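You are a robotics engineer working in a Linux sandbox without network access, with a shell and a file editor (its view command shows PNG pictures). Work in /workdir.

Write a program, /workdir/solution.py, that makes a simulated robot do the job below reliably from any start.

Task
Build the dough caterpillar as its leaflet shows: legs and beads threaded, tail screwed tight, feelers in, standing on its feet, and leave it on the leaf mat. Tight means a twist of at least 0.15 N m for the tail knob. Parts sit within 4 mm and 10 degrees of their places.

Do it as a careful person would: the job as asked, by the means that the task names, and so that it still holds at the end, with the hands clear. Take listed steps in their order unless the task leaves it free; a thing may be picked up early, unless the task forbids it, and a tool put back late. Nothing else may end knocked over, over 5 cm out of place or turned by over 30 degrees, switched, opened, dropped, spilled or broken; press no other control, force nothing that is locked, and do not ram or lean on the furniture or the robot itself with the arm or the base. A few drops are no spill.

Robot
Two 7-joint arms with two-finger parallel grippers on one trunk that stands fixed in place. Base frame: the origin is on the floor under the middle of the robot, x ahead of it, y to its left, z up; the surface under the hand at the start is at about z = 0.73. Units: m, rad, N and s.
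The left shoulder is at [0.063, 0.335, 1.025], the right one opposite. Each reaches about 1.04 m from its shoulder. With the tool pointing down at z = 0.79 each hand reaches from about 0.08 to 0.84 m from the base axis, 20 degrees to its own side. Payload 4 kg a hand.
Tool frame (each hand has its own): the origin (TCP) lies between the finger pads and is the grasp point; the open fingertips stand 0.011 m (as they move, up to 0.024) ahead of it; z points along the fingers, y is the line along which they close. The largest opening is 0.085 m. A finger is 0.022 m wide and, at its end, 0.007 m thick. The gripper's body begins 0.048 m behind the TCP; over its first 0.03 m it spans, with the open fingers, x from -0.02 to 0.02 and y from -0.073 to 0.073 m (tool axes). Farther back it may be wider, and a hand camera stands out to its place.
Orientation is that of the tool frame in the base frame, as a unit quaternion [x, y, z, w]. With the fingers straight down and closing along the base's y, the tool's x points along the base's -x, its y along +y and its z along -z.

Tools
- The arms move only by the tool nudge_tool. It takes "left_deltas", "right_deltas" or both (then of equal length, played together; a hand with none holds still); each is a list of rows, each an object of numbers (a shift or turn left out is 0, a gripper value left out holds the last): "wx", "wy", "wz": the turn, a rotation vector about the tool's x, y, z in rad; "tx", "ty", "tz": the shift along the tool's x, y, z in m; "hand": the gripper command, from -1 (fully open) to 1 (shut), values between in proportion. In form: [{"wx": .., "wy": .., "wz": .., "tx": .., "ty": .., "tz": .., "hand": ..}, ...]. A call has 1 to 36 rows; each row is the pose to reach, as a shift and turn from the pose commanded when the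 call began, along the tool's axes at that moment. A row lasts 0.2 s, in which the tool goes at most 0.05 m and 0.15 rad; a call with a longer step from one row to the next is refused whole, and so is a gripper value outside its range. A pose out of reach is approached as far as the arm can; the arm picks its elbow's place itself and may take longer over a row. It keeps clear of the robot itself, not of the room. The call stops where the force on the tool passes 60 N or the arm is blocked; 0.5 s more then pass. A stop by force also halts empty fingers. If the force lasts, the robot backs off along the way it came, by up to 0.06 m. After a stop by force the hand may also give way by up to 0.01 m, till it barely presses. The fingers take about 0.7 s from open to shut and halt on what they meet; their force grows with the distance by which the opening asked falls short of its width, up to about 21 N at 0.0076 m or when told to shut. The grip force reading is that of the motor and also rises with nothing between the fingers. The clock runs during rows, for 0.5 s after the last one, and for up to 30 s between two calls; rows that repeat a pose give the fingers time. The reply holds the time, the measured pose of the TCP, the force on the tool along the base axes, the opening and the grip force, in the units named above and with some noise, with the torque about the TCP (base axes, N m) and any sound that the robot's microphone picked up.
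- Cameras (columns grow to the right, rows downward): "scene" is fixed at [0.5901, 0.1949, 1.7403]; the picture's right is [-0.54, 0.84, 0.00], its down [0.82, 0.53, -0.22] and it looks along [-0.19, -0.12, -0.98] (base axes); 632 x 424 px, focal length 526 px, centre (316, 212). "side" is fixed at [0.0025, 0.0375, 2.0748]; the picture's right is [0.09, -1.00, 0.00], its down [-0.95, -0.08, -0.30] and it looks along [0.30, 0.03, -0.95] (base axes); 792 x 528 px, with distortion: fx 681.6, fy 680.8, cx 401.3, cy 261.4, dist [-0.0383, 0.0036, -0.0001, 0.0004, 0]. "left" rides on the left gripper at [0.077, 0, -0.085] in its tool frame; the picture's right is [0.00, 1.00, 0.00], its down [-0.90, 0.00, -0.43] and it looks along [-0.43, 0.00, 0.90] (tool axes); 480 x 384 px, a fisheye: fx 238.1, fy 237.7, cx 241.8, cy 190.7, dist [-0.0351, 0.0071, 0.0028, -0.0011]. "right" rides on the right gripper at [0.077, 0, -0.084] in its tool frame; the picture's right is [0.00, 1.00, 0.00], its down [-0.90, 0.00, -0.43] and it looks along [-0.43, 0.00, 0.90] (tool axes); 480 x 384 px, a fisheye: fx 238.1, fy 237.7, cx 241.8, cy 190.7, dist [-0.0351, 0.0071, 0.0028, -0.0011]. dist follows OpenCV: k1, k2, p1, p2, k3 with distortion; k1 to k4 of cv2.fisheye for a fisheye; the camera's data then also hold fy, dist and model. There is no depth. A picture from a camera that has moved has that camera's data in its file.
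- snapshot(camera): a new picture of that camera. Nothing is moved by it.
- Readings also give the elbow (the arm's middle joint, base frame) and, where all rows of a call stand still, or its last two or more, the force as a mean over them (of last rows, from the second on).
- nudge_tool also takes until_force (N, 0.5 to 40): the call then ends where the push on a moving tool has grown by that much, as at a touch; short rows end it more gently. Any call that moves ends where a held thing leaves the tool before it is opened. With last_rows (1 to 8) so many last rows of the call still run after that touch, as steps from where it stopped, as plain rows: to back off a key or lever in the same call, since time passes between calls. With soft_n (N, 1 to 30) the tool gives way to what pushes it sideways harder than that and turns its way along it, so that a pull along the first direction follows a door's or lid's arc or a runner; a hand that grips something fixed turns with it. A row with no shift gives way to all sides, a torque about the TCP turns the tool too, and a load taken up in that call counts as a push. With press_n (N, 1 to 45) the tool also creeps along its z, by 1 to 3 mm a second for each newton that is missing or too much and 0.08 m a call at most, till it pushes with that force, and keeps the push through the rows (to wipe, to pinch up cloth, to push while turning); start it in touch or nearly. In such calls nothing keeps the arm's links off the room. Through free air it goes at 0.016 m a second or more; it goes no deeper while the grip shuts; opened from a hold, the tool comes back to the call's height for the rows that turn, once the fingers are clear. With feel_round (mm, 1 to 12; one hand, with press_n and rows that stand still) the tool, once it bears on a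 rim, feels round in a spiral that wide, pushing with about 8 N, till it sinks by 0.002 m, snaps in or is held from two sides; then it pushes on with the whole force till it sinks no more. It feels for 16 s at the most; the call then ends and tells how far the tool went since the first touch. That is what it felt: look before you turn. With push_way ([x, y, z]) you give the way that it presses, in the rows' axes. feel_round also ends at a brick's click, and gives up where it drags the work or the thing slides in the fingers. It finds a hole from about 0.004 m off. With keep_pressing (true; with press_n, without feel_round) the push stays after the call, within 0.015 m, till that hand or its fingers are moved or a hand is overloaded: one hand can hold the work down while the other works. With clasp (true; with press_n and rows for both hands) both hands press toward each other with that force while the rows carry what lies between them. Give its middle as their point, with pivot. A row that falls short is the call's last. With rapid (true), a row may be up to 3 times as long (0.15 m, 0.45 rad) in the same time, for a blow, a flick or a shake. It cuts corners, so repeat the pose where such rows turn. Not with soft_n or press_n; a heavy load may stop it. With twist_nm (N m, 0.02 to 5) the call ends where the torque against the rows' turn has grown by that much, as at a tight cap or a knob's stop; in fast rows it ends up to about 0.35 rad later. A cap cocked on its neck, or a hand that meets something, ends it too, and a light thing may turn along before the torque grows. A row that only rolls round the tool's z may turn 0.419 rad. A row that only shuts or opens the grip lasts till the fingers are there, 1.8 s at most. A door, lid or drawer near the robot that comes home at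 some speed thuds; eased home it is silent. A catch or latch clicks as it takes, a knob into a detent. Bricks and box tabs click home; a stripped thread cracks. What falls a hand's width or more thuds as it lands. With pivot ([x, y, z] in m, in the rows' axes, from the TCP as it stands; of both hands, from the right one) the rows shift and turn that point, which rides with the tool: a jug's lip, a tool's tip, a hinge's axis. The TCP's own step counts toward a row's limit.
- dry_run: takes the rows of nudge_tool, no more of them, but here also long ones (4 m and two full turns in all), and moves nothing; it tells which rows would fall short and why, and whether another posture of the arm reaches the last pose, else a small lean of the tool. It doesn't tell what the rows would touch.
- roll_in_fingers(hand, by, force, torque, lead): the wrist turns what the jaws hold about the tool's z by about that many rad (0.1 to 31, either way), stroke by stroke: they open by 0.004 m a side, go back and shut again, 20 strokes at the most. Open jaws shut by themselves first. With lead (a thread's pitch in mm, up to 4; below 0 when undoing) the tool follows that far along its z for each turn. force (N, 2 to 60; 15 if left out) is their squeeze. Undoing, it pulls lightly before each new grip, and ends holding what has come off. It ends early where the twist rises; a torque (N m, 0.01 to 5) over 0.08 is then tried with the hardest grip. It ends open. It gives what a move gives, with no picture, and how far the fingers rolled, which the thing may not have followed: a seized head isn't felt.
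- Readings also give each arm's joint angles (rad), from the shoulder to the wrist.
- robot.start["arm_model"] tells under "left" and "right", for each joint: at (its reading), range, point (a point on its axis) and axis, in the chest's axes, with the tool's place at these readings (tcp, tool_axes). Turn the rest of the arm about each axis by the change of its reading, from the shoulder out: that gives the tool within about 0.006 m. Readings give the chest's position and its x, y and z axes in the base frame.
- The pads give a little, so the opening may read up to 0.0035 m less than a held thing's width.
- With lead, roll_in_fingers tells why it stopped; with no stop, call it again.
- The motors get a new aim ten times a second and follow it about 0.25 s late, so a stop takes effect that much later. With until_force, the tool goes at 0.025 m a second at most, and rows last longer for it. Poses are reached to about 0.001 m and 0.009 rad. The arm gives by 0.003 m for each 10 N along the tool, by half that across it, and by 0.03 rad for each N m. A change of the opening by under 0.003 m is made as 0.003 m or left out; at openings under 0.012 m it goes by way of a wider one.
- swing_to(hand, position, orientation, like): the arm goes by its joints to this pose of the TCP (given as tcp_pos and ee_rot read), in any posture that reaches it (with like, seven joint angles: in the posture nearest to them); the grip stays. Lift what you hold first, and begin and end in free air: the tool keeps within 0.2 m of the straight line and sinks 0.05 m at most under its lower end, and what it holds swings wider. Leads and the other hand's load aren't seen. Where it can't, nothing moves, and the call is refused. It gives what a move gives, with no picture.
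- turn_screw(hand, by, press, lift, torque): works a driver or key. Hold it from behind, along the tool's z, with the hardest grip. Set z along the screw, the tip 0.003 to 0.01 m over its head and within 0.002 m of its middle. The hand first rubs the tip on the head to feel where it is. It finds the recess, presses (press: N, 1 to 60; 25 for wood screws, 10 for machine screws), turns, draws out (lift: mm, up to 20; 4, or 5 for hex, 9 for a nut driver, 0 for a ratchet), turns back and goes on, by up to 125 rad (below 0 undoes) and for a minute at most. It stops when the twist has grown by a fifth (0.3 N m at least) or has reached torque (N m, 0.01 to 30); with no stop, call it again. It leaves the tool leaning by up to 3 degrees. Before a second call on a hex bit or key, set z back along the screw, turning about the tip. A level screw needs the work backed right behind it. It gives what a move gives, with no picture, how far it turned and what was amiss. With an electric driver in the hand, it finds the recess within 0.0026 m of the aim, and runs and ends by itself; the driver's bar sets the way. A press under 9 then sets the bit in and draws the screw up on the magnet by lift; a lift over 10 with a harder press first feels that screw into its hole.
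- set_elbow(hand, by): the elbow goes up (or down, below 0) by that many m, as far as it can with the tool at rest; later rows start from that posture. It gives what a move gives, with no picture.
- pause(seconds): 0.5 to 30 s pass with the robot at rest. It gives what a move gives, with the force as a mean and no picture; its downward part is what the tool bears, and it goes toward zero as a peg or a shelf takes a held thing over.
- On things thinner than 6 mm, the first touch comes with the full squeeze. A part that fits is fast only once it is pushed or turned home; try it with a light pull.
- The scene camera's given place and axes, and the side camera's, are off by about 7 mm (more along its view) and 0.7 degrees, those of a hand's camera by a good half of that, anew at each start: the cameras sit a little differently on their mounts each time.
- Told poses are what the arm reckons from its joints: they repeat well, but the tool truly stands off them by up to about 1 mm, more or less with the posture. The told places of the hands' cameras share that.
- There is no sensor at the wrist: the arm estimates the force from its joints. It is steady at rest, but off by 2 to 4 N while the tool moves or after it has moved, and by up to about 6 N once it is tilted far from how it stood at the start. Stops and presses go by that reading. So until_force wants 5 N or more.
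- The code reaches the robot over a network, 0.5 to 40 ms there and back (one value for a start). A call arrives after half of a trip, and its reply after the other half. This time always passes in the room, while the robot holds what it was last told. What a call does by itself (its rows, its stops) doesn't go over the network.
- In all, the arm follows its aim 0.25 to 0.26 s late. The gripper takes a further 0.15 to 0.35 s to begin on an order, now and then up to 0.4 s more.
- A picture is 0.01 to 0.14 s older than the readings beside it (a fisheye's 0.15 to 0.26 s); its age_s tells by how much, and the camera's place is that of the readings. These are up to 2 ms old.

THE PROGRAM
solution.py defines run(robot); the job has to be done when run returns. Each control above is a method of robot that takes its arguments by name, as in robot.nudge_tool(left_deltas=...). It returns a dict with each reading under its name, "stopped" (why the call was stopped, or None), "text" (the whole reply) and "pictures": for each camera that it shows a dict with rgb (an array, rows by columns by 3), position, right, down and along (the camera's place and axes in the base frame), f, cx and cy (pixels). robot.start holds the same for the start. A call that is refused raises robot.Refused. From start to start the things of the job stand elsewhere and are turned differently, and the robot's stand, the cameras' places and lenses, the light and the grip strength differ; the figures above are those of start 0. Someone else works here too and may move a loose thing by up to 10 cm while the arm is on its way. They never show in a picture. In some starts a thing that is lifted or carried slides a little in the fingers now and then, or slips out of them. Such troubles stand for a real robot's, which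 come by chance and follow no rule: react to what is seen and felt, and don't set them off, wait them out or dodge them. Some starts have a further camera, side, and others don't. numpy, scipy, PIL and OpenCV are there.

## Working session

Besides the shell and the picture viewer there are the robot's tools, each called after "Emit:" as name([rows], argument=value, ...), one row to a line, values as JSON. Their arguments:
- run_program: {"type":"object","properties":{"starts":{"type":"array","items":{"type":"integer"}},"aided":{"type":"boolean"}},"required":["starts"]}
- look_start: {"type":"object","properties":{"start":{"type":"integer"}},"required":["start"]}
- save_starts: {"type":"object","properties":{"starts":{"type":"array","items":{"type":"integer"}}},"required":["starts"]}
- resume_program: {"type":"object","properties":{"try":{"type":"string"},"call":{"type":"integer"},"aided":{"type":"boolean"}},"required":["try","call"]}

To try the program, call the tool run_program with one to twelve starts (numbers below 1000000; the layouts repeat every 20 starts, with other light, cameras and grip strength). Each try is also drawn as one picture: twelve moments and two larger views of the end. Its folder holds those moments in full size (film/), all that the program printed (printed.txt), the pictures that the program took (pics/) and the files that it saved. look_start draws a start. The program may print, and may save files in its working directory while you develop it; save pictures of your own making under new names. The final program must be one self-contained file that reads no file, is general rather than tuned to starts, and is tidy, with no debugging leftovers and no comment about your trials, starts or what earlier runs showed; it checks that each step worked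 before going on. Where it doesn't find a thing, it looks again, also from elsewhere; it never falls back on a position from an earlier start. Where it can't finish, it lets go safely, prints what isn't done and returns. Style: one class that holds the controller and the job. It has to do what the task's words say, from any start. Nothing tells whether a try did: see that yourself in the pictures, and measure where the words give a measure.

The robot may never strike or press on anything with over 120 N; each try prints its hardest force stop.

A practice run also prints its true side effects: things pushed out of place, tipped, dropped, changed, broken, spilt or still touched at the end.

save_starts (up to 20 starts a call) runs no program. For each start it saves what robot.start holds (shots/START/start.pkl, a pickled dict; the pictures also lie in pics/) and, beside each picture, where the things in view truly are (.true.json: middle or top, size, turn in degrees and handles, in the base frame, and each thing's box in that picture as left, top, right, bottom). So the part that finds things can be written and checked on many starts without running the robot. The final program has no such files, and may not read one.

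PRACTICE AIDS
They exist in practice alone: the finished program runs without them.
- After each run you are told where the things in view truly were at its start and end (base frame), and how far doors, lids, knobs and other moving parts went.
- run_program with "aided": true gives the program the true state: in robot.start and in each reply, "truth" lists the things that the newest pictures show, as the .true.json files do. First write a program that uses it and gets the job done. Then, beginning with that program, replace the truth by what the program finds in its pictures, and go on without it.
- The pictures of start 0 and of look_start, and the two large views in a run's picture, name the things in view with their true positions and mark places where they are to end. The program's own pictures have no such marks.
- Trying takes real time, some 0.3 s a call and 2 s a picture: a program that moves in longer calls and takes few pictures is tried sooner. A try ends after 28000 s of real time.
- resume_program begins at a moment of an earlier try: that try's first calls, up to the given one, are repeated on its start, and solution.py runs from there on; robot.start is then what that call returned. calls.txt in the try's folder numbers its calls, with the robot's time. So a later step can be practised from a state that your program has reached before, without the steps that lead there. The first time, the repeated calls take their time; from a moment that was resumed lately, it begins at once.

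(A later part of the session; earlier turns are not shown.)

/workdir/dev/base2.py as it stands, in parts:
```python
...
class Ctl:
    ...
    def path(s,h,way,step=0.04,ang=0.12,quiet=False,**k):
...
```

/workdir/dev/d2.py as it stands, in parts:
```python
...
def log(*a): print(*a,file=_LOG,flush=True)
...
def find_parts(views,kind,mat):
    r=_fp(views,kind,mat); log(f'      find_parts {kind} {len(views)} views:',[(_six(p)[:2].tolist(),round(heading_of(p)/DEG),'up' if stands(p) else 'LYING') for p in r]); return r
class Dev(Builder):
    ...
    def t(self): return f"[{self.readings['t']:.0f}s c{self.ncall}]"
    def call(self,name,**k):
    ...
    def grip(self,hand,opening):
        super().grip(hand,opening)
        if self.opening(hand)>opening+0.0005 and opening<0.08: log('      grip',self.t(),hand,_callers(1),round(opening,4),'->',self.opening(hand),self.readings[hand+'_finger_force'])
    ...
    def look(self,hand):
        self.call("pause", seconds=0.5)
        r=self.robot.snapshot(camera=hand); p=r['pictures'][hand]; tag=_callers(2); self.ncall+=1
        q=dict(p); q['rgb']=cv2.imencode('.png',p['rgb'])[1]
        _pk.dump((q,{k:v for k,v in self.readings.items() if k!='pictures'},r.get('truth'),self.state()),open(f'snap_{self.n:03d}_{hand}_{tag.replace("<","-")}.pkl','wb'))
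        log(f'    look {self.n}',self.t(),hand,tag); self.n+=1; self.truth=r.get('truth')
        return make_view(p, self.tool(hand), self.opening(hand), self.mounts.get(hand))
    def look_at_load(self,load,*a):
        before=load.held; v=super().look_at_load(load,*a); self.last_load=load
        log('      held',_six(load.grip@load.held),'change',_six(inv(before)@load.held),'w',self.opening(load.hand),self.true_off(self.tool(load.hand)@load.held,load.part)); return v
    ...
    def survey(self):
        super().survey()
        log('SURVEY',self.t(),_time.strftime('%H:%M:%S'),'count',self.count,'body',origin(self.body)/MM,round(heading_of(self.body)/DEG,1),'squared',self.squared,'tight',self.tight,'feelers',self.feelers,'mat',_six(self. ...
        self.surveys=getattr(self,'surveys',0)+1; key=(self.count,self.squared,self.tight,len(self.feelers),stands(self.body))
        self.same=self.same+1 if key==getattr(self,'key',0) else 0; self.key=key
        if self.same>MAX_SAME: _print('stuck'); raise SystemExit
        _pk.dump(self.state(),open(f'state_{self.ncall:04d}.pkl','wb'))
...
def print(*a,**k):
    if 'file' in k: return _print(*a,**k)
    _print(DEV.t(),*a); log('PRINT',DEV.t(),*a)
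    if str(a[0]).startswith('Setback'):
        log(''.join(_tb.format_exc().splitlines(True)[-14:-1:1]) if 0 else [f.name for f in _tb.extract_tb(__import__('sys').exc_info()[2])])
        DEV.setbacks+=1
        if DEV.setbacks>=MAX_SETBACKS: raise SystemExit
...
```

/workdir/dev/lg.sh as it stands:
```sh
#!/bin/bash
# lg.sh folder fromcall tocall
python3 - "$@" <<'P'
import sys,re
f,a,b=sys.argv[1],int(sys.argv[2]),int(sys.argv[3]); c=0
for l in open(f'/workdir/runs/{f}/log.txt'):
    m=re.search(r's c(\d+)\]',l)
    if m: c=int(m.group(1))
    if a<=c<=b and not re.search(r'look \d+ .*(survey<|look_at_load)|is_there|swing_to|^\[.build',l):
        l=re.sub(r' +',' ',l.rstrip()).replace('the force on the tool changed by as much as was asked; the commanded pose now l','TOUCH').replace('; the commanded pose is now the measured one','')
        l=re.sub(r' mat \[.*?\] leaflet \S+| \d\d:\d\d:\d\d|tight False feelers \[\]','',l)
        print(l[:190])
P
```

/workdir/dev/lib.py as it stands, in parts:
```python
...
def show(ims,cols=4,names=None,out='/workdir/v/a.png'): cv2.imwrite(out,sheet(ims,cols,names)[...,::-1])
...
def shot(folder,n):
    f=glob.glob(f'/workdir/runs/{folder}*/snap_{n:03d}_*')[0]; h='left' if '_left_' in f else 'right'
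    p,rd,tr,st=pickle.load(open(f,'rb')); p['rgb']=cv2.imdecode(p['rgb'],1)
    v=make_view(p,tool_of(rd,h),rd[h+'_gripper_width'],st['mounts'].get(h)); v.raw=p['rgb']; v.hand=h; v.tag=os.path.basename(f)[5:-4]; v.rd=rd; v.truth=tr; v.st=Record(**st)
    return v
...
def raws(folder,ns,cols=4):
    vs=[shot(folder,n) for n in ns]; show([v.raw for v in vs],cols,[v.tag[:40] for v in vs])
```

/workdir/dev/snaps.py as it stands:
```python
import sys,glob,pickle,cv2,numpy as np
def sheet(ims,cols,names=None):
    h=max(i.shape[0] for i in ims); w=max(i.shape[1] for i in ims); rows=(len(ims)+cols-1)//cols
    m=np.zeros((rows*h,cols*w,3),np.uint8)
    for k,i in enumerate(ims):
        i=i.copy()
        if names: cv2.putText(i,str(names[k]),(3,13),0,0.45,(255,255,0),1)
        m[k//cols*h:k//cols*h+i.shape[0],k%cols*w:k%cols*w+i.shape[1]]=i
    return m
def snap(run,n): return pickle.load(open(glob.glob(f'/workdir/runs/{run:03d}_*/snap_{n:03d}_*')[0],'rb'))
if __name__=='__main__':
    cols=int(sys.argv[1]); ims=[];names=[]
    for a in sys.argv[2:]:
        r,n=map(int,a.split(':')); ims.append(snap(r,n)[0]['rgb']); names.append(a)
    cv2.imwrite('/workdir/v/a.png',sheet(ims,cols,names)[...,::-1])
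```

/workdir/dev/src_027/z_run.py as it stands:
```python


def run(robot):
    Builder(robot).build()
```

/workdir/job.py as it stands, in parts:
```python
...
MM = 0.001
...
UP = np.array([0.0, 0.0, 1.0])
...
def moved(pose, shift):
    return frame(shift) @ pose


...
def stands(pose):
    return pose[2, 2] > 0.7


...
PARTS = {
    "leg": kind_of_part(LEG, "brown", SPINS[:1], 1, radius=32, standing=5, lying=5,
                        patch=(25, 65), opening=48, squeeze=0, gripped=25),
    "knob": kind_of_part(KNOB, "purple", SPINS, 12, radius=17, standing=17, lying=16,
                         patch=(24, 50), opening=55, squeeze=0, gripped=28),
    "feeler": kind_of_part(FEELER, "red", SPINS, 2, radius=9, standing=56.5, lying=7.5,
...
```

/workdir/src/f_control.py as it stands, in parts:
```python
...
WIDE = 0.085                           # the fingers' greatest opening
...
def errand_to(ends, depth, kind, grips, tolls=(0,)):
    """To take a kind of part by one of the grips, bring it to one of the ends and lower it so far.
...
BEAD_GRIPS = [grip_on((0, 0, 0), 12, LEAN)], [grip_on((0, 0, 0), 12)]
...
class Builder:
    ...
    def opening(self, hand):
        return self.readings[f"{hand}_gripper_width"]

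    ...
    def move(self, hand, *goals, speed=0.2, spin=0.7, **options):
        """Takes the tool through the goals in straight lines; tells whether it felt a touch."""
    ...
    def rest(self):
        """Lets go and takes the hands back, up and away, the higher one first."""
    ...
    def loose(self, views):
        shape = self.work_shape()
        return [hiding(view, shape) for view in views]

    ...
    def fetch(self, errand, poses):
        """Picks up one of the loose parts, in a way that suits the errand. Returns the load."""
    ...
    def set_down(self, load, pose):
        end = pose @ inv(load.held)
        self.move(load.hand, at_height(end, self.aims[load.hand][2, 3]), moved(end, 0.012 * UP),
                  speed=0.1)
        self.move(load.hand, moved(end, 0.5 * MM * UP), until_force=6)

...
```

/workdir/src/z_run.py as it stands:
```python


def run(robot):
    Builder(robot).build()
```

```bash
cd /workdir; ls runs/029_start11 | head -80; grep -n "left the tool" runs/029_*/log.txt | cut -c1-250
```

```text
calls.txt
film
film.png
log.txt
pics
printed.txt
snap_000_left_calibrate-survey.pkl
snap_001_right_calibrate-survey.pkl
snap_002_left_survey-survey.pkl
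snap_003_right_survey-survey.pkl
snap_004_left_take_top-set_head.pkl
snap_005_left_survey-survey.pkl
snap_006_right_survey-survey.pkl
snap_007_left_face_head-find_turn.pkl
snap_008_left_survey-survey.pkl
snap_009_right_survey-survey.pkl
snap_010_right_fetch-thread.pkl
snap_011_right_pick_up-fetch.pkl
snap_012_right_look_at_load-look_at_load.pkl
snap_013_right_look_at_load-look_at_load.pkl
snap_014_right_look_at_load-look_at_load.pkl
snap_015_left_survey-survey.pkl
snap_016_right_survey-survey.pkl
snap_017_left_fetch-thread.pkl
snap_018_left_pick_up-fetch.pkl
snap_019_left_survey-survey.pkl
snap_020_right_survey-survey.pkl
snap_021_left_face_head-find_turn.pkl
snap_022_left_survey-survey.pkl
snap_023_right_survey-survey.pkl
snap_024_left_fetch-thread.pkl
snap_025_left_pick_up-fetch.pkl
snap_026_left_look_at_load-look_at_load.pkl
snap_027_left_look_at_load-look_at_load.pkl
snap_028_left_look_at_load-look_at_load.pkl
snap_029_left_survey-survey.pkl
snap_030_right_survey-survey.pkl
snap_031_right_fetch-thread.pkl
snap_032_right_pick_up-fetch.pkl
snap_033_left_survey-survey.pkl
snap_034_right_survey-survey.pkl
snap_035_left_face_head-find_turn.pkl
snap_036_left_survey-survey.pkl
snap_037_right_survey-survey.pkl
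snap_038_right_fetch-thread.pkl
snap_039_right_pick_up-fetch.pkl
snap_040_right_look_at_load-look_at_load.pkl
snap_041_right_look_at_load-look_at_load.pkl
snap_042_right_look_at_load-look_at_load.pkl
snap_043_left_survey-survey.pkl
snap_044_right_survey-survey.pkl
snap_045_left_face_head-find_turn.pkl
snap_046_left_survey-survey.pkl
snap_047_right_survey-survey.pkl
snap_048_right_fetch-put_by.pkl
snap_049_right_pick_up-fetch.pkl
snap_050_right_look_at_load-look_at_load.pkl
snap_051_left_survey-survey.pkl
snap_052_right_survey-survey.pkl
snap_053_right_fetch-thread.pkl
snap_054_right_pick_up-fetch.pkl
snap_055_right_look_at_load-look_at_load.pkl
snap_056_right_look_at_load-look_at_load.pkl
snap_057_right_look_at_load-look_at_load.pkl
snap_058_left_survey-survey.pkl
snap_059_right_survey-survey.pkl
snap_060_right_fetch-thread.pkl
snap_061_right_pick_up-fetch.pkl
snap_062_left_survey-survey.pkl
snap_063_right_survey-survey.pkl
snap_064_left_face_head-find_turn.pkl
snap_065_left_survey-survey.pkl
snap_066_right_survey-survey.pkl
snap_067_right_fetch-thread.pkl
snap_068_right_pick_up-fetch.pkl
snap_069_right_look_at_load-look_at_load.pkl
solution.py
state_0017.pkl
state_0038.pkl
state_0052.pkl
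runs/029_start10/log.txt:31:      [110s c63] nudge_tool deliver<thread right [0.3237, 0.0944, 0.8305] F [-1.7, -2.7, 0.2] w 0.0 ['stopped in row 5 (right hand): the held thing left the tool; the commanded pose is now the measured one']
runs/029_start10/log.txt:32:PRINT [110s c63] Setback: stopped in row 5 (right hand): the held thing left the tool; the commanded pose is now the measured one.
runs/029_start10/log.txt:120:      [353s c189] nudge_tool deliver<thread right [0.4983, -0.0331, 1.0341] F [-1.5, -2.0, -0.5] w 0.038 ['stopped in row 19 (right hand): the held thing left the tool; the commanded pose is now the measured one']
runs/029_start10/log.txt:122:PRINT [353s c189] Setback: stopped in row 19 (right hand): the held thing left the tool; the commanded pose is now the measured one.
runs/029_start10/log.txt:169:      [494s c264] nudge_tool grip<grip right [0.3497, 0.0902, 0.7579] F [-2.6, 0.0, 0.2] w 0.0389 ['stopped in row 1 (right hand): the held thing left the tool; the commanded pose is now the measured one']
runs/029_start10/log.txt:255:      [714s c387] nudge_tool grip<grip right [0.3663, -0.0123, 0.7577] F [0.0, -1.7, 0.8] w 0.0389 ['stopped in row 1 (right hand): the held thing left the tool; the commanded pose is now the measured one']
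runs/029_start11/log.txt:93:      [271s c155] nudge_tool grip<grip right [0.4897, -0.2644, 0.7578] F [2.2, 1.0, -1.2] w 0.0394 ['stopped in row 1 (right hand): the held thing left the tool; the commanded pose is now the measured one']
runs/029_start11/log.txt:212:      [566s c321] nudge_tool grip<grip right [0.3722, -0.0969, 0.7577] F [0.6, 1.0, -1.2] w 0.0391 ['stopped in row 1 (right hand): the held thing left the tool; the commanded pose is now the measured one']
runs/029_start13/log.txt:49:      [170s c94] nudge_tool grip<grip left [0.3857, 0.2094, 0.7579] F [2.0, -0.4, 0.1] w 0.0388 ['stopped in row 1 (left hand): the held thing left the tool; the commanded pose is now the measured one']
runs/029_start13/log.txt:96:      [281s c153] nudge_tool grip<grip left [0.3785, 0.213, 0.7568] F [0.2, -0.4, 0.8] w 0.0388 ['stopped in row 1 (left hand): the held thing left the tool; the commanded pose is now the measured one']
runs/029_start14/log.txt:199:      [562s c308] nudge_tool deliver<thread right [0.379, 0.0263, 1.0216] F [-1.2, 2.9, -2.1] w 0.0384 ['stopped in row 14 (right hand): the held thing left the tool; the commanded pose is now the measured one']
runs/029_start14/log.txt:201:PRINT [562s c308] Setback: stopped in row 14 (right hand): the held thing left the tool; the commanded pose is now the measured one.
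runs/029_start3/log.txt:103:      [304s c173] nudge_tool deliver<thread right [0.5027, -0.2201, 0.8323] F [0.8, 1.7, 1.7] w 0.038 ['stopped in row 4 (right hand): the held thing left the tool; the commanded pose is now the measured one']
runs/029_start3/log.txt:104:PRINT [304s c173] Setback: stopped in row 4 (right hand): the held thing left the tool; the commanded pose is now the measured one.
runs/029_start6/log.txt:50:      [180s c95] nudge_tool grip<grip left [0.3373, 0.178, 0.7577] F [-0.4, 0.3, 4.6] w 0.0389 ['stopped in row 1 (left hand): the held thing left the tool; the commanded pose is now the measured one']
runs/029_start6/log.txt:73:      [233s c126] nudge_tool grip<grip right [0.4804, -0.2214, 0.7579] F [0.3, 0.2, 1.1] w 0.0389 ['stopped in row 1 (right hand): the held thing left the tool; the commanded pose is now the measured one']
runs/029_start6/log.txt:156:      [434s c244] nudge_tool grip<grip right [0.3372, -0.0174, 0.7579] F [0.1, 1.0, 0.1] w 0.0389 ['stopped in row 1 (right hand): the held thing left the tool; the commanded pose is now the measured one']
runs/029_start9/log.txt:55:      [174s c95] nudge_tool deliver<thread left [0.3608, 0.1782, 0.832] F [-1.1, -1.9, -0.2] w 0.0381 ['stopped in row 5 (left hand): the held thing left the tool; the commanded pose is now the measured one']
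runs/029_start9/log.txt:56:PRINT [174s c95] Setback: stopped in row 5 (left hand): the held thing left the tool; the commanded pose is now the measured one.
```

```bash
cd /workdir; dev/lg.sh 029_start11 145 215; cat > dev/q1.py <<'E'
exec(open('dev/lib.py').read())
raws('029_start11',[31,32,38,39,40,41],3)
for n in (31,32,34,38,39,40):
    v=shot('029_start11',n)
    print(n,[(t['name'],t.get('centre'),t.get('size'),t.get('tilt')) for t in v.truth if 'bead' in t['name']])
E
python3 dev/q1.py
```

```text
SURVEY [253s c145] count 2 body [490.33 100.58 752.7 ] -0.0 squared True  next ['threading the legs and beads']
 find_parts orange 2 views: [([465.4, 312.0], 1, 'up'), ([482.8, -260.2], -1, 'up')]
 plan orange right cost 1.9 toll 0.0 from [ 482.85 -260.16] heading 149 lean 40 to [ 490.33 100.58 1024.7 ] heading 90
 plan orange right cost 1.9 toll 0.0 from [ 482.85 -260.16] heading 149 lean 40 to [ 490.33 100.58 1024.7 ] heading 90
 look 31 [264s c149] right fetch<thread
 find_parts orange 1 views: [([483.0, -260.3], 0, 'up')]
 fit pick_up score 0.93 shift [ 0.06 -0.02 0.05] turn [-0. -0. 0.] -> [ 483.03 -260.37 748.17]
 look 32 [268s c153] right pick_up<fetch
 fit pick_up score 0.88 shift [0.27 0.12 0.32] turn [-0. -0.01 0. ] -> [ 483.3 -260.25 748.49]
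 fit pick_up score 0.90 shift [ 0.13 -0.01 0.16] turn [-0. -0.01 0.01] -> [ 483.43 -260.26 748.65]
 [271s c155] nudge_tool grip<grip right [0.4897, -0.2644, 0.7578] F [2.2, 1.0, -1.2] w 0.0394 ['stopped in row 1 (right hand): the held thing left the tool']
 grip [271s c155] right pick_up 0.038 -> 0.0394 2.3
PRINT [275s c156] Setback: the right hand doesn't hold its part.
SURVEY [283s c164] count 2 body [490.33 100.58 752.7 ] -0.0 squared False  next ['setting up the head']
 look 35 [295s c168] left face_head<find_turn
 fit face_head score 0.68 shift [-0.32 -1.23 0.19] turn [-0.02 -0. -0. ] -> [490. 99.36 752.89]
 turn -0.3 [([0.491, 0.101, 0.864], 0.0)]
SURVEY [314s c178] count 2 body [490. 99.36 752.89] -0.3 squared True  next ['threading the legs and beads']
 find_parts orange 2 views: [([465.3, 312.1], 2, 'up'), ([482.7, -256.1], 0, 'up')]
 plan orange right cost 1.8 toll 0.0 from [ 482.66 -256.08] heading 150 lean 40 to [ 490. 99.36 1024.89] heading 90
 plan orange right cost 1.8 toll 0.0 from [ 482.66 -256.08] heading 150 lean 40 to [ 490. 99.36 1024.89] heading 90
 look 38 [326s c182] right fetch<thread
 find_parts orange 1 views: [([482.7, -255.8], -2, 'up')]
 fit pick_up score 0.80 shift [-0. 0.03 -0.02] turn [-0. 0. -0.] -> [ 482.7 -255.76 747.92]
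 look 39 [330s c186] right pick_up<fetch
 fit pick_up score 0.63 shift [-0.05 0.03 0.1 ] turn [ 0. 0. -0.] -> [ 482.65 -255.73 748.02]
 fit pick_up score 0.49 shift [-0.14 0.37 0.19] turn [ 0. 0. -0.02] -> [ 482.51 -255.36 748.21]
 held [-0.3 -0. -0.3 -0. -0.1 0. ] change [ 0.1 -0. 0.3 -0. -0.1 0. ] w 0.0377 true-est [ 0.36 -0.48 -0.16] tilt 0 yaw -4.0 vs 89
 held [-0.3 -0. -0.1 -0. -0.2 0. ] change [ 0. -0. 0.1 -0. -0.1 0. ] w 0.0377 true-est [ 0.36 0.39 -0.37] tilt 0 yaw -4.0 vs 89
 fit find_top score 0.74 shift [0.73 0.54 0.57] turn [-0.06 0.04 0.02] -> [490.73 99.89 997.46]
 held [-0.3 -0. -0.1 -0. -0.2 0. ] change [ 0. -0. 0.1 0. -0.1 0. ] w 0.0377 true-est [-0.09 -0.07 0.11] tilt 0 yaw -4.0 vs 90
PRINT [349s c200] Setback: the right hand doesn't hold its part.
 SOUND [350s c201] heard: thud
SURVEY [358s c208] count 3 body [490.73 99.89 752.89] -0.3 squared False  next ['setting up the head']
 look 45 [369s c212] left face_head<find_turn
 fit face_head score 0.67 shift [-0.64 -0.13 0.33] turn [-0.03 -0.01 0. ] -> [490.09 99.77 753.22]
 turn -0.3 [([0.491, 0.101, 0.864], 0.0)]
31 [('dough bead', [0.491, 0.1, 0.802], [0.044, 0.044, 0.036], 0), ('dough bead', [0.466, 0.312, 0.748], [0.044, 0.044, 0.036], 0), ('dough bead', [0.372, -0.089, 0.748], [0.044, 0.044, 0.036], 0), ('dough bead', [0.3, 0.131, 0.748], [0.044, 0.044, 0.036], 0), ('dough bead', [0.483, -0.26, 0.748], [0.044, 0.044, 0.036], 0)]
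32 [('dough bead', [0.491, 0.1, 0.802], [0.044, 0.044, 0.036], 0), ('dough bead', [0.466, 0.312, 0.748], [0.044, 0.044, 0.036], 0), ('dough bead', [0.372, -0.089, 0.748], [0.044, 0.044, 0.036], 0), ('dough bead', [0.3, 0.131, 0.748], [0.044, 0.044, 0.036], 0), ('dough bead', [0.483, -0.26, 0.748], [0.044, 0.044, 0.036], 0)]
34 [('dough bead', [0.491, 0.1, 0.802], [0.044, 0.044, 0.036], 0), ('dough bead', [0.466, 0.312, 0.748], [0.044, 0.044, 0.036], 0), ('dough bead', [0.372, -0.089, 0.748], [0.044, 0.044, 0.036], 0), ('dough bead', [0.3, 0.131, 0.748], [0.044, 0.044, 0.036], 0), ('dough bead', [0.483, -0.256, 0.748], [0.044, 0.044, 0.036], 0)]
38 [('dough bead', [0.491, 0.1, 0.802], [0.044, 0.044, 0.036], 0), ('dough bead', [0.466, 0.312, 0.748], [0.044, 0.044, 0.036], 0), ('dough bead', [0.372, -0.089, 0.748], [0.044, 0.044, 0.036], 0), ('dough bead', [0.3, 0.131, 0.748], [0.044, 0.044, 0.036], 0), ('dough bead', [0.483, -0.256, 0.748], [0.044, 0.044, 0.036], 0)]
39 [('dough bead', [0.491, 0.1, 0.802], [0.044, 0.044, 0.036], 0), ('dough bead', [0.466, 0.312, 0.748], [0.044, 0.044, 0.036], 0), ('dough bead', [0.372, -0.089, 0.748], [0.044, 0.044, 0.036], 0), ('dough bead', [0.3, 0.131, 0.748], [0.044, 0.044, 0.036], 0), ('dough bead', [0.483, -0.256, 0.748], [0.044, 0.044, 0.036], 0)]
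40 [('dough bead', [0.491, 0.1, 0.802], [0.044, 0.044, 0.036], 0), ('dough bead', [0.466, 0.312, 0.748], [0.044, 0.044, 0.036], 0), ('dough bead', [0.372, -0.089, 0.748], [0.044, 0.044, 0.036], 0), ('dough bead', [0.3, 0.131, 0.748], [0.044, 0.044, 0.036], 0), ('dough bead', [0.54, 0.099, 1.025], [0.044, 0.044, 0.036], 0)]
```

View /workdir/v/a.png

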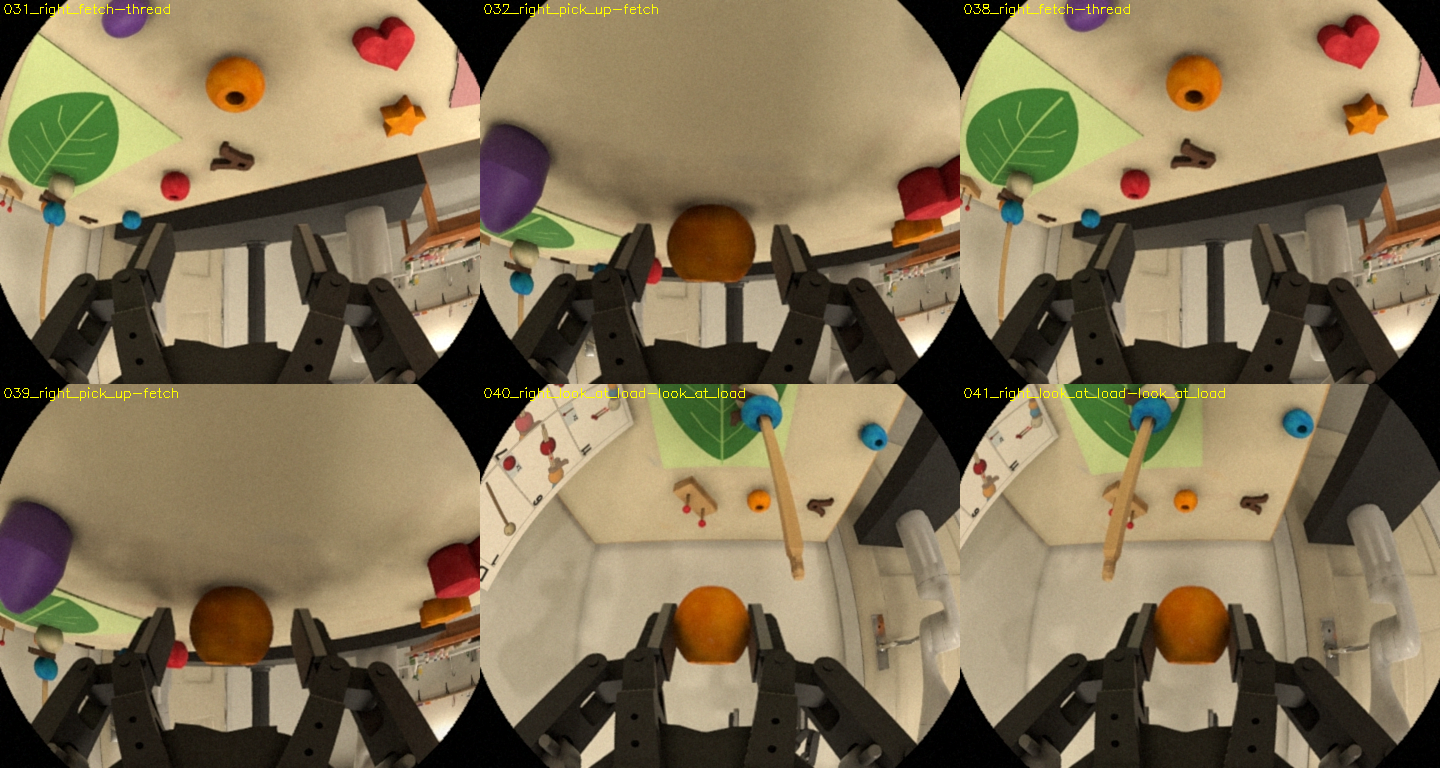

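```bash
cd /workdir; ls runs/029_start11 | grep -v "snap_\|state_"; ls runs/029_start11/film; cat runs/029_start11/printed.txt; sed -n 150,160p runs/029_start11/calls.txt | cut -c1-300; python3 dev/beads.py 029; grep -h "grip .*pick_up 0.038" runs/029_*/log.txt | awk '{print $(NF-1),$NF}' | sort | uniq -c
```

```text
calls.txt
film
film.png
log.txt
pics
printed.txt
solution.py
00_0s.png
01_26s.png
02_49s.png
03_80s.png
04_106s.png
05_137s.png
06_198s.png
07_247s.png
08_312s.png
09_388s.png
10_488s.png
11_574s.png
[159s c93] Setback: the part isn't between the fingers.
[275s c156] Setback: the right hand doesn't hold its part.
[349s c200] Setback: the right hand doesn't hold its part.
[506s c289] Setback: the right hand doesn't hold its part.
[574s c326] Setback: the right hand doesn't hold its part.
given up
150 264.9 s nudge_tool
151 267.0 s nudge_tool
152 268.1 s pause
153 268.1 s snapshot
154 268.8 s nudge_tool
155 271.0 s nudge_tool
156 275.1 s nudge_tool
157 276.3 s nudge_tool
158 277.4 s nudge_tool
159 279.9 s nudge_tool
160 281.2 s nudge_tool
029_start10
    blu l lean 40 F 2.3 pitch -0.8 tilt 1 err -0.59 -0.78 -1.13 stops 0 0 slid 0.7
    ora r lean 40 F 2.1 pitch -0.3 tilt 0 err 0.43 -1.3 -0.44 stops 0 0 slid 0.3
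    red r lean 40 F 2.8 pitch -0.1 tilt 0 err 1.4 -1.25 -0.36 stops 0 0 slid -0.3
    blu r lean 40 F 2.8 pitch -0.5 tilt 0 err 1.51 -1.26 -0.78 stops 0 0 slid 0.9
029_start11
    blu l lean 40 F None pitch 0.1 tilt 0 err 0.03 -0.41 -0.65 stops 0 0 slid -0.8
    ora r lean 40 F None pitch -0.2 tilt 0 err -0.09 -0.07 0.11 stops 0 0 slid -0.1
029_start12
    blu l lean 40 F 2.3 pitch -0.1 tilt 0 err -0.32 -0.44 -0.76 stops 0 0 slid 0.3
    ora r lean 40 F None pitch -1. tilt 1 err -0.18 -0.4 -0.99 stops 0 0 slid -0.1
    red r lean 40 F 1.9 pitch -0.4 tilt 1 err -0.48 0.75 -0.68 stops 0 0 slid 0.1
    blu r lean 40 F 1.8 pitch -0.3 tilt 0 err -0.48 -0.3 -0.85 stops 0 0 slid 0.2
    ora l lean 0 F 2.0 pitch 0.2 tilt 0 err 0. 0.3 -0.35 stops 0 0 slid 0.
029_start13
029_start14
    blu l lean 40 F 1.9 pitch -0.2 tilt 0 err 0.02 0.17 -0.6 stops 0 0 slid -0.
    ora r lean 40 F 2.6 pitch -0.2 tilt 0 err 0.47 -0.61 -0.42 stops 0 0 slid -0.5
    red r lean 40 F 2.4 pitch -0.3 tilt 0 err 0.43 -0.4 0.17 stops 0 0 slid -0.2
    blu r lean 40 F 1.2 pitch -0.8 tilt 179 err 0.77 -1.1 -0.93 stops 0 0 slid -9.
    ora l lean 0 F 1.9 pitch 0.1 tilt 0 err -0.37 0.4 -0.07 stops 0 0 slid -0.
029_start2
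    blu l lean 40 F 3.0 pitch -0.2 tilt 0 err -0. 0.04 -0.93 stops 0 0 slid -0.2
    ora r lean 40 F 3.0 pitch -0.9 tilt 1 err -0.25 -0.68 -0.6 stops 0 0 slid 0.6
    red r lean 40 F 3.0 pitch -0.2 tilt 0 err 0.22 -0.01 -0.92 stops 0 0 slid 0.9
    blu r lean 40 F 2.4 pitch -0.8 tilt 1 err 0.14 0.09 -0.58 stops 0 0 slid 0.6
    ora l lean 0 F 2.5 pitch 0.3 tilt 0 err 0.47 0.47 -0.43 stops 0 0 slid -0.1
029_start3
    blu r lean 40 F 2.7 pitch -0.7 tilt 0 err -0.33 -0.43 -0.47 stops 0 0 slid -2.3
029_start6
    blu l lean 40 F 2.8 pitch -0.8 tilt 1 err 0.13 0.22 -1.32 stops 0 0 slid 0.2
    ora r lean 40 F 2.0 pitch -0.2 tilt 0 err 0.42 0.05 -0.5 stops 0 0 slid -0.3
    red r lean 40 F None pitch -0.2 tilt 0 err 0.44 -0.56 0.34 stops 0 0 slid -0.1
029_start7
    blu l lean 40 F 2.1 pitch -0.9 tilt 1 err 0.6 2.1 -1.4 stops 0 0 slid 0.9
    ora r lean 40 F 2.8 pitch -0.1 tilt 0 err -0.49 -0.27 -0.33 stops 0 0 slid 0.
    red r lean 40 F 2.9 pitch -0.8 tilt 1 err 0.39 0.02 -0.26 stops 0 0 slid 0.6
    blu r lean 40 F 2.4 pitch -0.8 tilt 1 err -0.85 -0.56 -0.7 stops 0 0 slid 0.7
    ora l lean 0 F 2.8 pitch 0.2 tilt 1 err 0.66 1.25 -0.4 stops 0 0 slid -0.7
029_start9
    blu l lean 40 F 3.4 pitch -0.2 tilt 0 err -0.46 0.35 -1.11 stops 0 0 slid -0.1
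    ora r lean 40 F 2.9 pitch -0.2 tilt 0 err -0.35 0.55 -0.72 stops 0 0 slid 0.3
    red r lean 40 F 3.1 pitch -0.9 tilt 2 err -0.04 0.13 -0.83 stops 0 0 slid -4.2
    blu r lean 40 F 2.1 pitch -0.3 tilt 0 err -0.69 -0.2 -1.59 stops 0 0 slid 0.3
    ora l lean 0 F 2.8 pitch -0.3 tilt 0 err -0.27 -0.06 -1.43 stops 0 0 slid -1.6
      1 0.0387 2.1
      1 0.0387 2.9
      1 0.0388 0.7
      1 0.0388 1.0
      1 0.0388 1.8
      1 0.0388 1.9
      1 0.0388 2.3
      1 0.0388 2.7
      1 0.0389 0.5
      1 0.0389 1.2
      2 0.0389 1.9
      1 0.0389 2.0
      1 0.0389 2.1
      1 0.0389 2.6
      3 0.0389 2.8
      1 0.0391 1.0
      1 0.0391 1.7
      1 0.0391 2.0
      1 0.0393 2.1
      1 0.0393 2.3
      4 0.0393 2.4
      2 0.0393 2.5
      2 0.0393 2.6
      3 0.0393 2.8
      1 0.0393 2.9
      1 0.0393 3.0
      1 0.0393 3.1
      1 0.0394 2.3
      2 0.0396 3.0
      1 0.0396 3.4
```

```bash
cd /workdir; cat > dev/q1.py <<'E'
exec(open('dev/lib.py').read())
ims=[];names=[]
def crop(f,n,c=(232,245),r=70,z=3):
    v=shot(f,n); im=v.raw[c[1]-r:c[1]+r,c[0]-r:c[0]+r]; im=(255*(im/255.)**0.7).astype('u1')
    ims.append(cv2.resize(im,None,fx=z,fy=z,interpolation=cv2.INTER_CUBIC)); names.append(f[4:]+' '+v.tag[:20])
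for n in (32,39,40): crop('029_start11',n)
for f in ('029_start13','029_start6'):
    print(f,[os.path.basename(x)[5:-4] for x in sorted(glob.glob(f'runs/{f}/snap_*')) if 'pick_up' in x])
show(ims,3,names)
E
python3 dev/q1.py; dev/lg.sh 029_start13 80 160
```

```text
029_start13 ['011_right_pick_up-fetch', '018_left_pick_up-fetch', '031_left_pick_up-fetch', '038_left_pick_up-fetch']
029_start6 ['011_right_pick_up-fetch', '018_left_pick_up-fetch', '025_right_pick_up-fetch', '032_right_pick_up-fetch', '037_right_pick_up-fetch', '044_right_pick_up-fetch', '051_right_pick_up-fetch', '058_right_pick_up-fetch']
SURVEY [152s c84] count 1 body [493.69 95.45 752.47] -0.2 squared True  next ['threading the legs and beads']
 find_parts blue 2 views: [([378.5, 205.9], -2, 'up'), ([389.8, 4.8], 0, 'up'), ([559.6, -391.5], -32, 'LYING')]
 plan blue left cost 1.6 toll 0.0 from [378.54 205.86] heading -152 lean 40 to [ 493.69 95.45 1024.47] heading -90
 plan blue left cost 1.6 toll 0.0 from [378.54 205.86] heading -152 lean 40 to [ 493.69 95.45 1024.47] heading -90
 look 17 [163s c88] left fetch<thread
 find_parts blue 1 views: [([378.7, 205.4], 0, 'up')]
 fit pick_up score 0.92 shift [-0.03 -0.02 0.03] turn [ 0. -0. -0.] -> [378.63 205.35 748.1 ]
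 look 18 [168s c92] left pick_up<fetch
 fit pick_up score 0.62 shift [0.15 0.22 0.33] turn [-0. 0. -0.] -> [378.79 205.58 748.43]
 fit pick_up score 0.56 shift [-0.43 0.02 0.39] turn [-0. 0. -0.03] -> [378.36 205.6 748.82]
 [170s c94] nudge_tool grip<grip left [0.3857, 0.2094, 0.7579] F [2.0, -0.4, 0.1] w 0.0388 ['stopped in row 1 (left hand): the held thing left the tool']
 grip [170s c94] left pick_up 0.038 -> 0.0388 0.7
PRINT [170s c94] Setback: the left hand doesn't hold its part.
SURVEY [181s c102] count 1 body [493.69 95.45 752.47] -0.2 squared False  next ['setting up the head']
 look 21 [193s c106] left face_head<find_turn
 fit face_head score 0.70 shift [-0.33 -1.39 0.06] turn [-0.01 -0.01 -0. ] -> [493.36 94.06 752.53]
 turn -0.4 [([0.494, 0.095, 0.864], 0.0)]
SURVEY [212s c116] count 1 body [493.36 94.06 752.53] -0.4 squared True  next ['threading the legs and beads']
 find_parts blue 2 views: [([389.9, 4.8], 0, 'up'), ([377.8, 204.6], -1, 'up'), ([559.6, -391.7], -33, 'LYING')]
 plan blue left cost 1.5 toll 0.0 from [377.83 204.62] heading -91 lean 40 to [ 493.36 94.06 1024.53] heading -90
 plan blue left cost 1.5 toll 0.0 from [377.83 204.62] heading -91 lean 40 to [ 493.36 94.06 1024.53] heading -90
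 ELBOW [220s c117] travel<fetch [0.2448, 0.3949, 1.3971]
 ELBOW [221s c118] grip<grip [0.2449, 0.396, 1.3973]
 ELBOW [222s c119] fetch<thread [0.2449, 0.396, 1.3973]
 look 24 [222s c120] left fetch<thread
 find_parts blue 1 views: [([379.2, 205.0], -5, 'up')]
 fit pick_up score 0.70 shift [-0.04 -0.02 -0.01] turn [ 0. -0. -0.] -> [379.19 205. 747.98]
 ELBOW [223s c121] pick_up<fetch [0.3229, 0.4259, 1.339]
 [226s c122] nudge_tool ease_in<pick_up left [0.3823, 0.2115, 0.7764] F [0.4, 0.8, 0.4] w 0.0643 ['stopped in row 1 (left hand): the arm was blocked (upper arm on something outside); the com
 ELBOW [226s c122] ease_in<pick_up [0.3419, 0.4101, 1.3259]
PRINT [226s c122] Setback: stopped in row 1 (left hand): the arm was blocked (upper arm on something outside).
 ELBOW [227s c123] grip<grip [0.3419, 0.4101, 1.3259]
SURVEY [236s c130] count 1 body [493.36 94.06 752.53] -0.4 squared False  next ['setting up the head']
 look 27 [248s c134] left face_head<find_turn
 fit face_head score 0.71 shift [-0.24 0.34 0.09] turn [-0.02 -0.01 0. ] -> [493.12 94.41 752.62]
 turn -0.3 [([0.494, 0.095, 0.864], 0.0)]
SURVEY [263s c143] count 1 body [493.12 94.41 752.62] -0.3 squared True  next ['threading the legs and beads']
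 find_parts blue 2 views: [([389.9, 4.8], 0, 'up'), ([378.4, 205.0], -1, 'up'), ([559.5, -391.6], 147, 'LYING')]
 plan blue left cost 1.5 toll 0.0 from [378.41 205.03] heading -91 lean 40 to [ 493.12 94.41 1024.62] heading -90
 plan blue left cost 1.5 toll 0.0 from [378.41 205.03] heading -91 lean 40 to [ 493.12 94.41 1024.62] heading -90
 look 30 [274s c147] left fetch<thread
 find_parts blue 1 views: [([379.1, 205.2], 3, 'up')]
 fit pick_up score 0.73 shift [-0.09 0.05 0. ] turn [ 0. -0. 0.] -> [379.01 205.27 748.01]
 look 31 [278s c151] left pick_up<fetch
 fit pick_up score 0.59 shift [ 0.1 -0.07 0.13] turn [-0. -0. -0.] -> [379.11 205.2 748.14]
 fit pick_up score 0.52 shift [-0.13 -0.38 0.29] turn [-0. -0. -0.06] -> [378.98 204.82 748.43]
 [281s c153] nudge_tool grip<grip left [0.3785, 0.213, 0.7568] F [0.2, -0.4, 0.8] w 0.0388 ['stopped in row 1 (left hand): the held thing left the tool']
 grip [281s c153] left pick_up 0.038 -> 0.0388 1.0
 off [283s c154] deliver<thread left [-1.7 -1.4 1.7 -0.1 0.5 0.4] q [ 0.11 0.18 0.33 1.96 -0.76 1.29 -1.02]
PRINT [283s c154] Setback: the left hand doesn't hold its part.
 SOUND [284s c155] heard: thud
```

View /workdir/v/a.png

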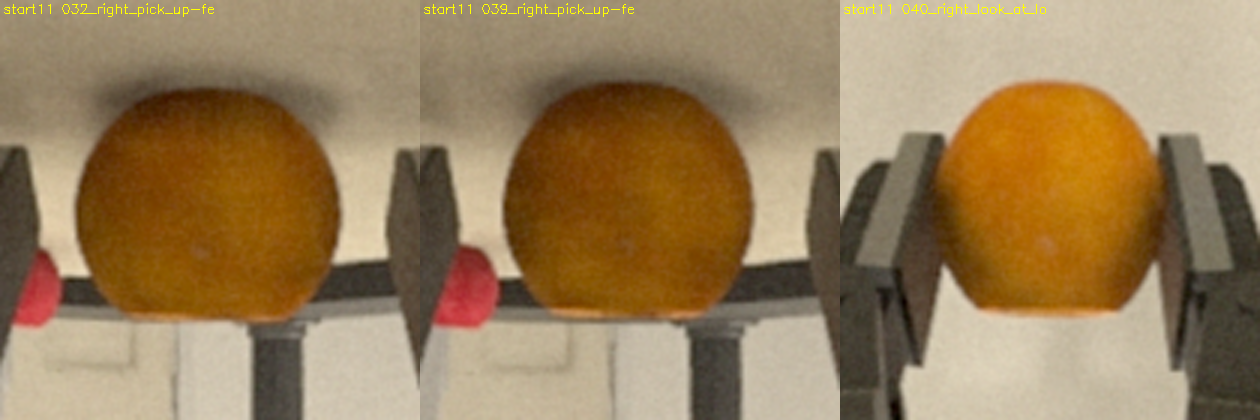

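```bash
cd /workdir; cat dev/mk.py; ls dev; ls -t dev/x*.py | head -1 | xargs cat
```

```text
import sys,glob
src=''.join(open(f).read() for f in sorted(glob.glob('/workdir/src/[a-y]_*.py')))
args=sys.argv[1:]
if not args: src+=open('/workdir/src/z_run.py').read()
for f in args:
    if f.endswith('.pkl'): src+='\nRESUME='+repr(open(f,'rb').read())+'\n'
    elif f.endswith('.py'): src+='\n\n'+open(f).read()
    else: src+='\n'+f+'\n'
open('/workdir/solution.py','w').write(src)
compile(src,'solution.py','exec')
ba.py
base.py
base2.py
base3.py
beads.py
cam.py
d1.py
d2.py
ed.py
ex1.py
ex10.py
ex11.py
ex12.py
ex13.py
ex14.py
ex15.py
ex2.py
ex3.py
ex4.py
ex5.py
ex6.py
ex7.py
ex8.py
ex9.py
gripfit.py
k2.py
kin.py
lg.sh
lib.py
mk.py
mont.py
ortho.py
q1.py
snaps.py
src_027
st0.py
t20.py
t21.py
t22.py
t6.py
t7.py
t8.py
t9.py
t_k2.py
x1.py
x30.py
def run(robot):
    b=Builder(robot)
    _p=print
    def show(t): _p(t,b.readings['left_tcp_pos'],'elbow',b.readings['left_elbow'],b.readings['left_joint angles'],b.readings['stopped'])
    show('start')
    def dry(hand,goals):
        ahead=inv(b.aims[hand])@np.array(goals); steps=np.c_[origin(ahead),turn_of(ahead)]
        rows=[dict(zip(("tx","ty","tz","wx","wy","wz"),map(float,s))) for s in steps]
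        try:
            r=robot.dry_run(**{hand+'_deltas':rows}); _p({k:v for k,v in r.items() if k!='pictures'})
        except robot.Refused as e: _p('refused',e)
    a=b.aims['left']
    dry('left',[moved(a,-0.04*UP),moved(a,0.2*UP)])
    dry('left',[moved(a,0.2*UP),aim((0.589,-0.1,0.9),0),aim((0.589,-0.1,1.06),0),aim((0.47,0.32,1.1),0)])
    g=aim((0.31,0.17,0.76),-31*DEG,40*DEG)
    dry('right',[aim((0.4,0,1.06),30*DEG),overhead(g),moved(g,0.12*UP),g,at_height(g,1.06)])
    dry('right',[aim((0.47,-0.17,1.1),h*DEG) for h in (180,270,360,450)])
    dry('right',[aim((0.47,-0.17,1.1),h*DEG) for h in (0,-90,-180,-270)])
    for k in range(4):
        try: b.move('left',moved(b.aims['left'],-0.008*UP),speed=0.02)
        except RuntimeError as e: _p(e)
        show('down')
    b.grip('right',0); _p(b.readings['right_finger_force'],b.opening('right'))
    b.call('pause',seconds=0.5); _p(b.readings['right_finger_force'],b.opening('right'))
    b.grip('right',0.038); _p(b.readings['right_finger_force'],b.opening('right'))
    b.grip('right',0); _p(b.readings['right_finger_force'],b.opening('right'))
    b.grip('right',0.085); _p(b.readings['right_finger_force'],b.opening('right'))
```

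```bash
cd /workdir; cat > dev/x31.py <<'E'
def run(robot):
    global DEV
    b=DEV=Dev(robot); b.setbacks=0; b.truth=None
    b.survey()
    b.grip('right',0); log('S',b.readings['right_finger_force']/0.77); b.grip('right',WIDE)
    beads=[(k,p) for k in('blue','orange','red') for p in find_parts(b.loose(b.views),k,b.mat) if stands(p)]
    b.holds=lambda load: True
    for (kind,pose),ask in zip(beads,ASKS):
        PARTS[kind].squeeze=ask*MM
        try:
            e=errand_to([moved(pose,0.1*UP)],0.02,kind,BEAD_GRIPS[0])
            load=b.fetch(e,[pose]); h=load.hand
            def st(t): log('  ##',kind,ask,t,b.t(),'w',b.opening(h),'F',b.readings[h+'_finger_force'])
            st('gripped')
            b.call('pause',seconds=1); st('1s')
            b.call('pause',seconds=3); st('4s')
            b.move(h,moved(b.aims[h],0.05*UP),speed=0.1); st('lifted')
            b.look_at_load(load)
            b.call('pause',seconds=20); st('20s')
            b.look_at_load(load)
            b.set_down(load,load.pose); st('down')
            b.grip(h,0.064); b.look(h)
            b.call('pause',seconds=10); b.look(h)
        except RuntimeError as e: log('ERR',e)
        b.rest()
E
python3 dev/mk.py dev/d2.py "ASKS=(43,42,41,40,38)" dev/x31.py; grep -h "close_on" runs/027_start*/log.txt | head -40 | cut -c1-100
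```

```text
      grip [39s c26] right close_on 0.0058 -> 0.0083 13.2
      grip [34s c25] left close_on 0.0058 -> 0.0084 16.7
      grip [652s c413] left close_on 0.009 -> 0.0096 0.0
      grip [653s c414] left close_on 0.0058 -> 0.0084 19.5
      grip [967s c603] left close_on 0.0465 -> 0.0512 14.2
      grip [1004s c629] right close_on 0.0 -> 0.0316 25.8
      grip [1015s c633] right close_on 0.0 -> 0.0319 26.3
      grip [1026s c637] right close_on 0.0 -> 0.0316 25.8
      grip [1038s c641] right close_on 0.0 -> 0.0316 25.7
      grip [1049s c645] right close_on 0.0 -> 0.0316 26.2
      grip [1060s c649] right close_on 0.0 -> 0.0316 25.6
      grip [1072s c653] right close_on 0.0 -> 0.0319 26.0
      grip [1083s c657] right close_on 0.0 -> 0.0319 26.1
      grip [1094s c661] right close_on 0.0 -> 0.0316 26.3
      grip [1099s c665] right close_on 0.0 -> 0.0319 25.8
      grip [1192s c691] right close_on 0.0 -> 0.0316 25.7
      grip [41s c25] left close_on 0.009 -> 0.0116 11.8
      grip [83s c48] left close_on 0.009 -> 0.0097 0.1
      grip [85s c49] left close_on 0.0058 -> 0.0084 23.1
      grip [41s c25] left close_on 0.009 -> 0.0096 1.5
      grip [42s c26] left close_on 0.0058 -> 0.0083 11.7
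      grip [698s c397] left close_on 0.0465 -> 0.0515 11.9
      grip [699s c398] left close_on 0.0433 -> 0.0512 18.7
      grip [737s c424] right close_on 0.0 -> 0.0317 25.9
      grip [749s c428] right close_on 0.0 -> 0.0317 25.9
      grip [760s c432] right close_on 0.0 -> 0.0317 25.7
      grip [771s c436] right close_on 0.0 -> 0.032 26.0
      grip [783s c440] right close_on 0.0 -> 0.032 26.0
      grip [794s c444] right close_on 0.0 -> 0.0317 25.6
      grip [806s c448] right close_on 0.0 -> 0.0317 25.7
      grip [817s c452] right close_on 0.0 -> 0.0317 25.7
      grip [828s c456] right close_on 0.0 -> 0.0317 25.8
      grip [832s c460] right close_on 0.0 -> 0.0317 25.4
      grip [921s c486] right close_on 0.0 -> 0.0317 26.2
      grip [47s c27] right close_on 0.0058 -> 0.008 20.9
      grip [292s c176] left close_on 0.0058 -> 0.0076 25.4
      grip [40s c25] left close_on 0.009 -> 0.012 11.1
      grip [84s c48] left close_on 0.009 -> 0.0099 0.1
      grip [86s c49] left close_on 0.0058 -> 0.0083 9.7
      grip [538s c299] left close_on 0.0058 -> 0.0081 22.4
```

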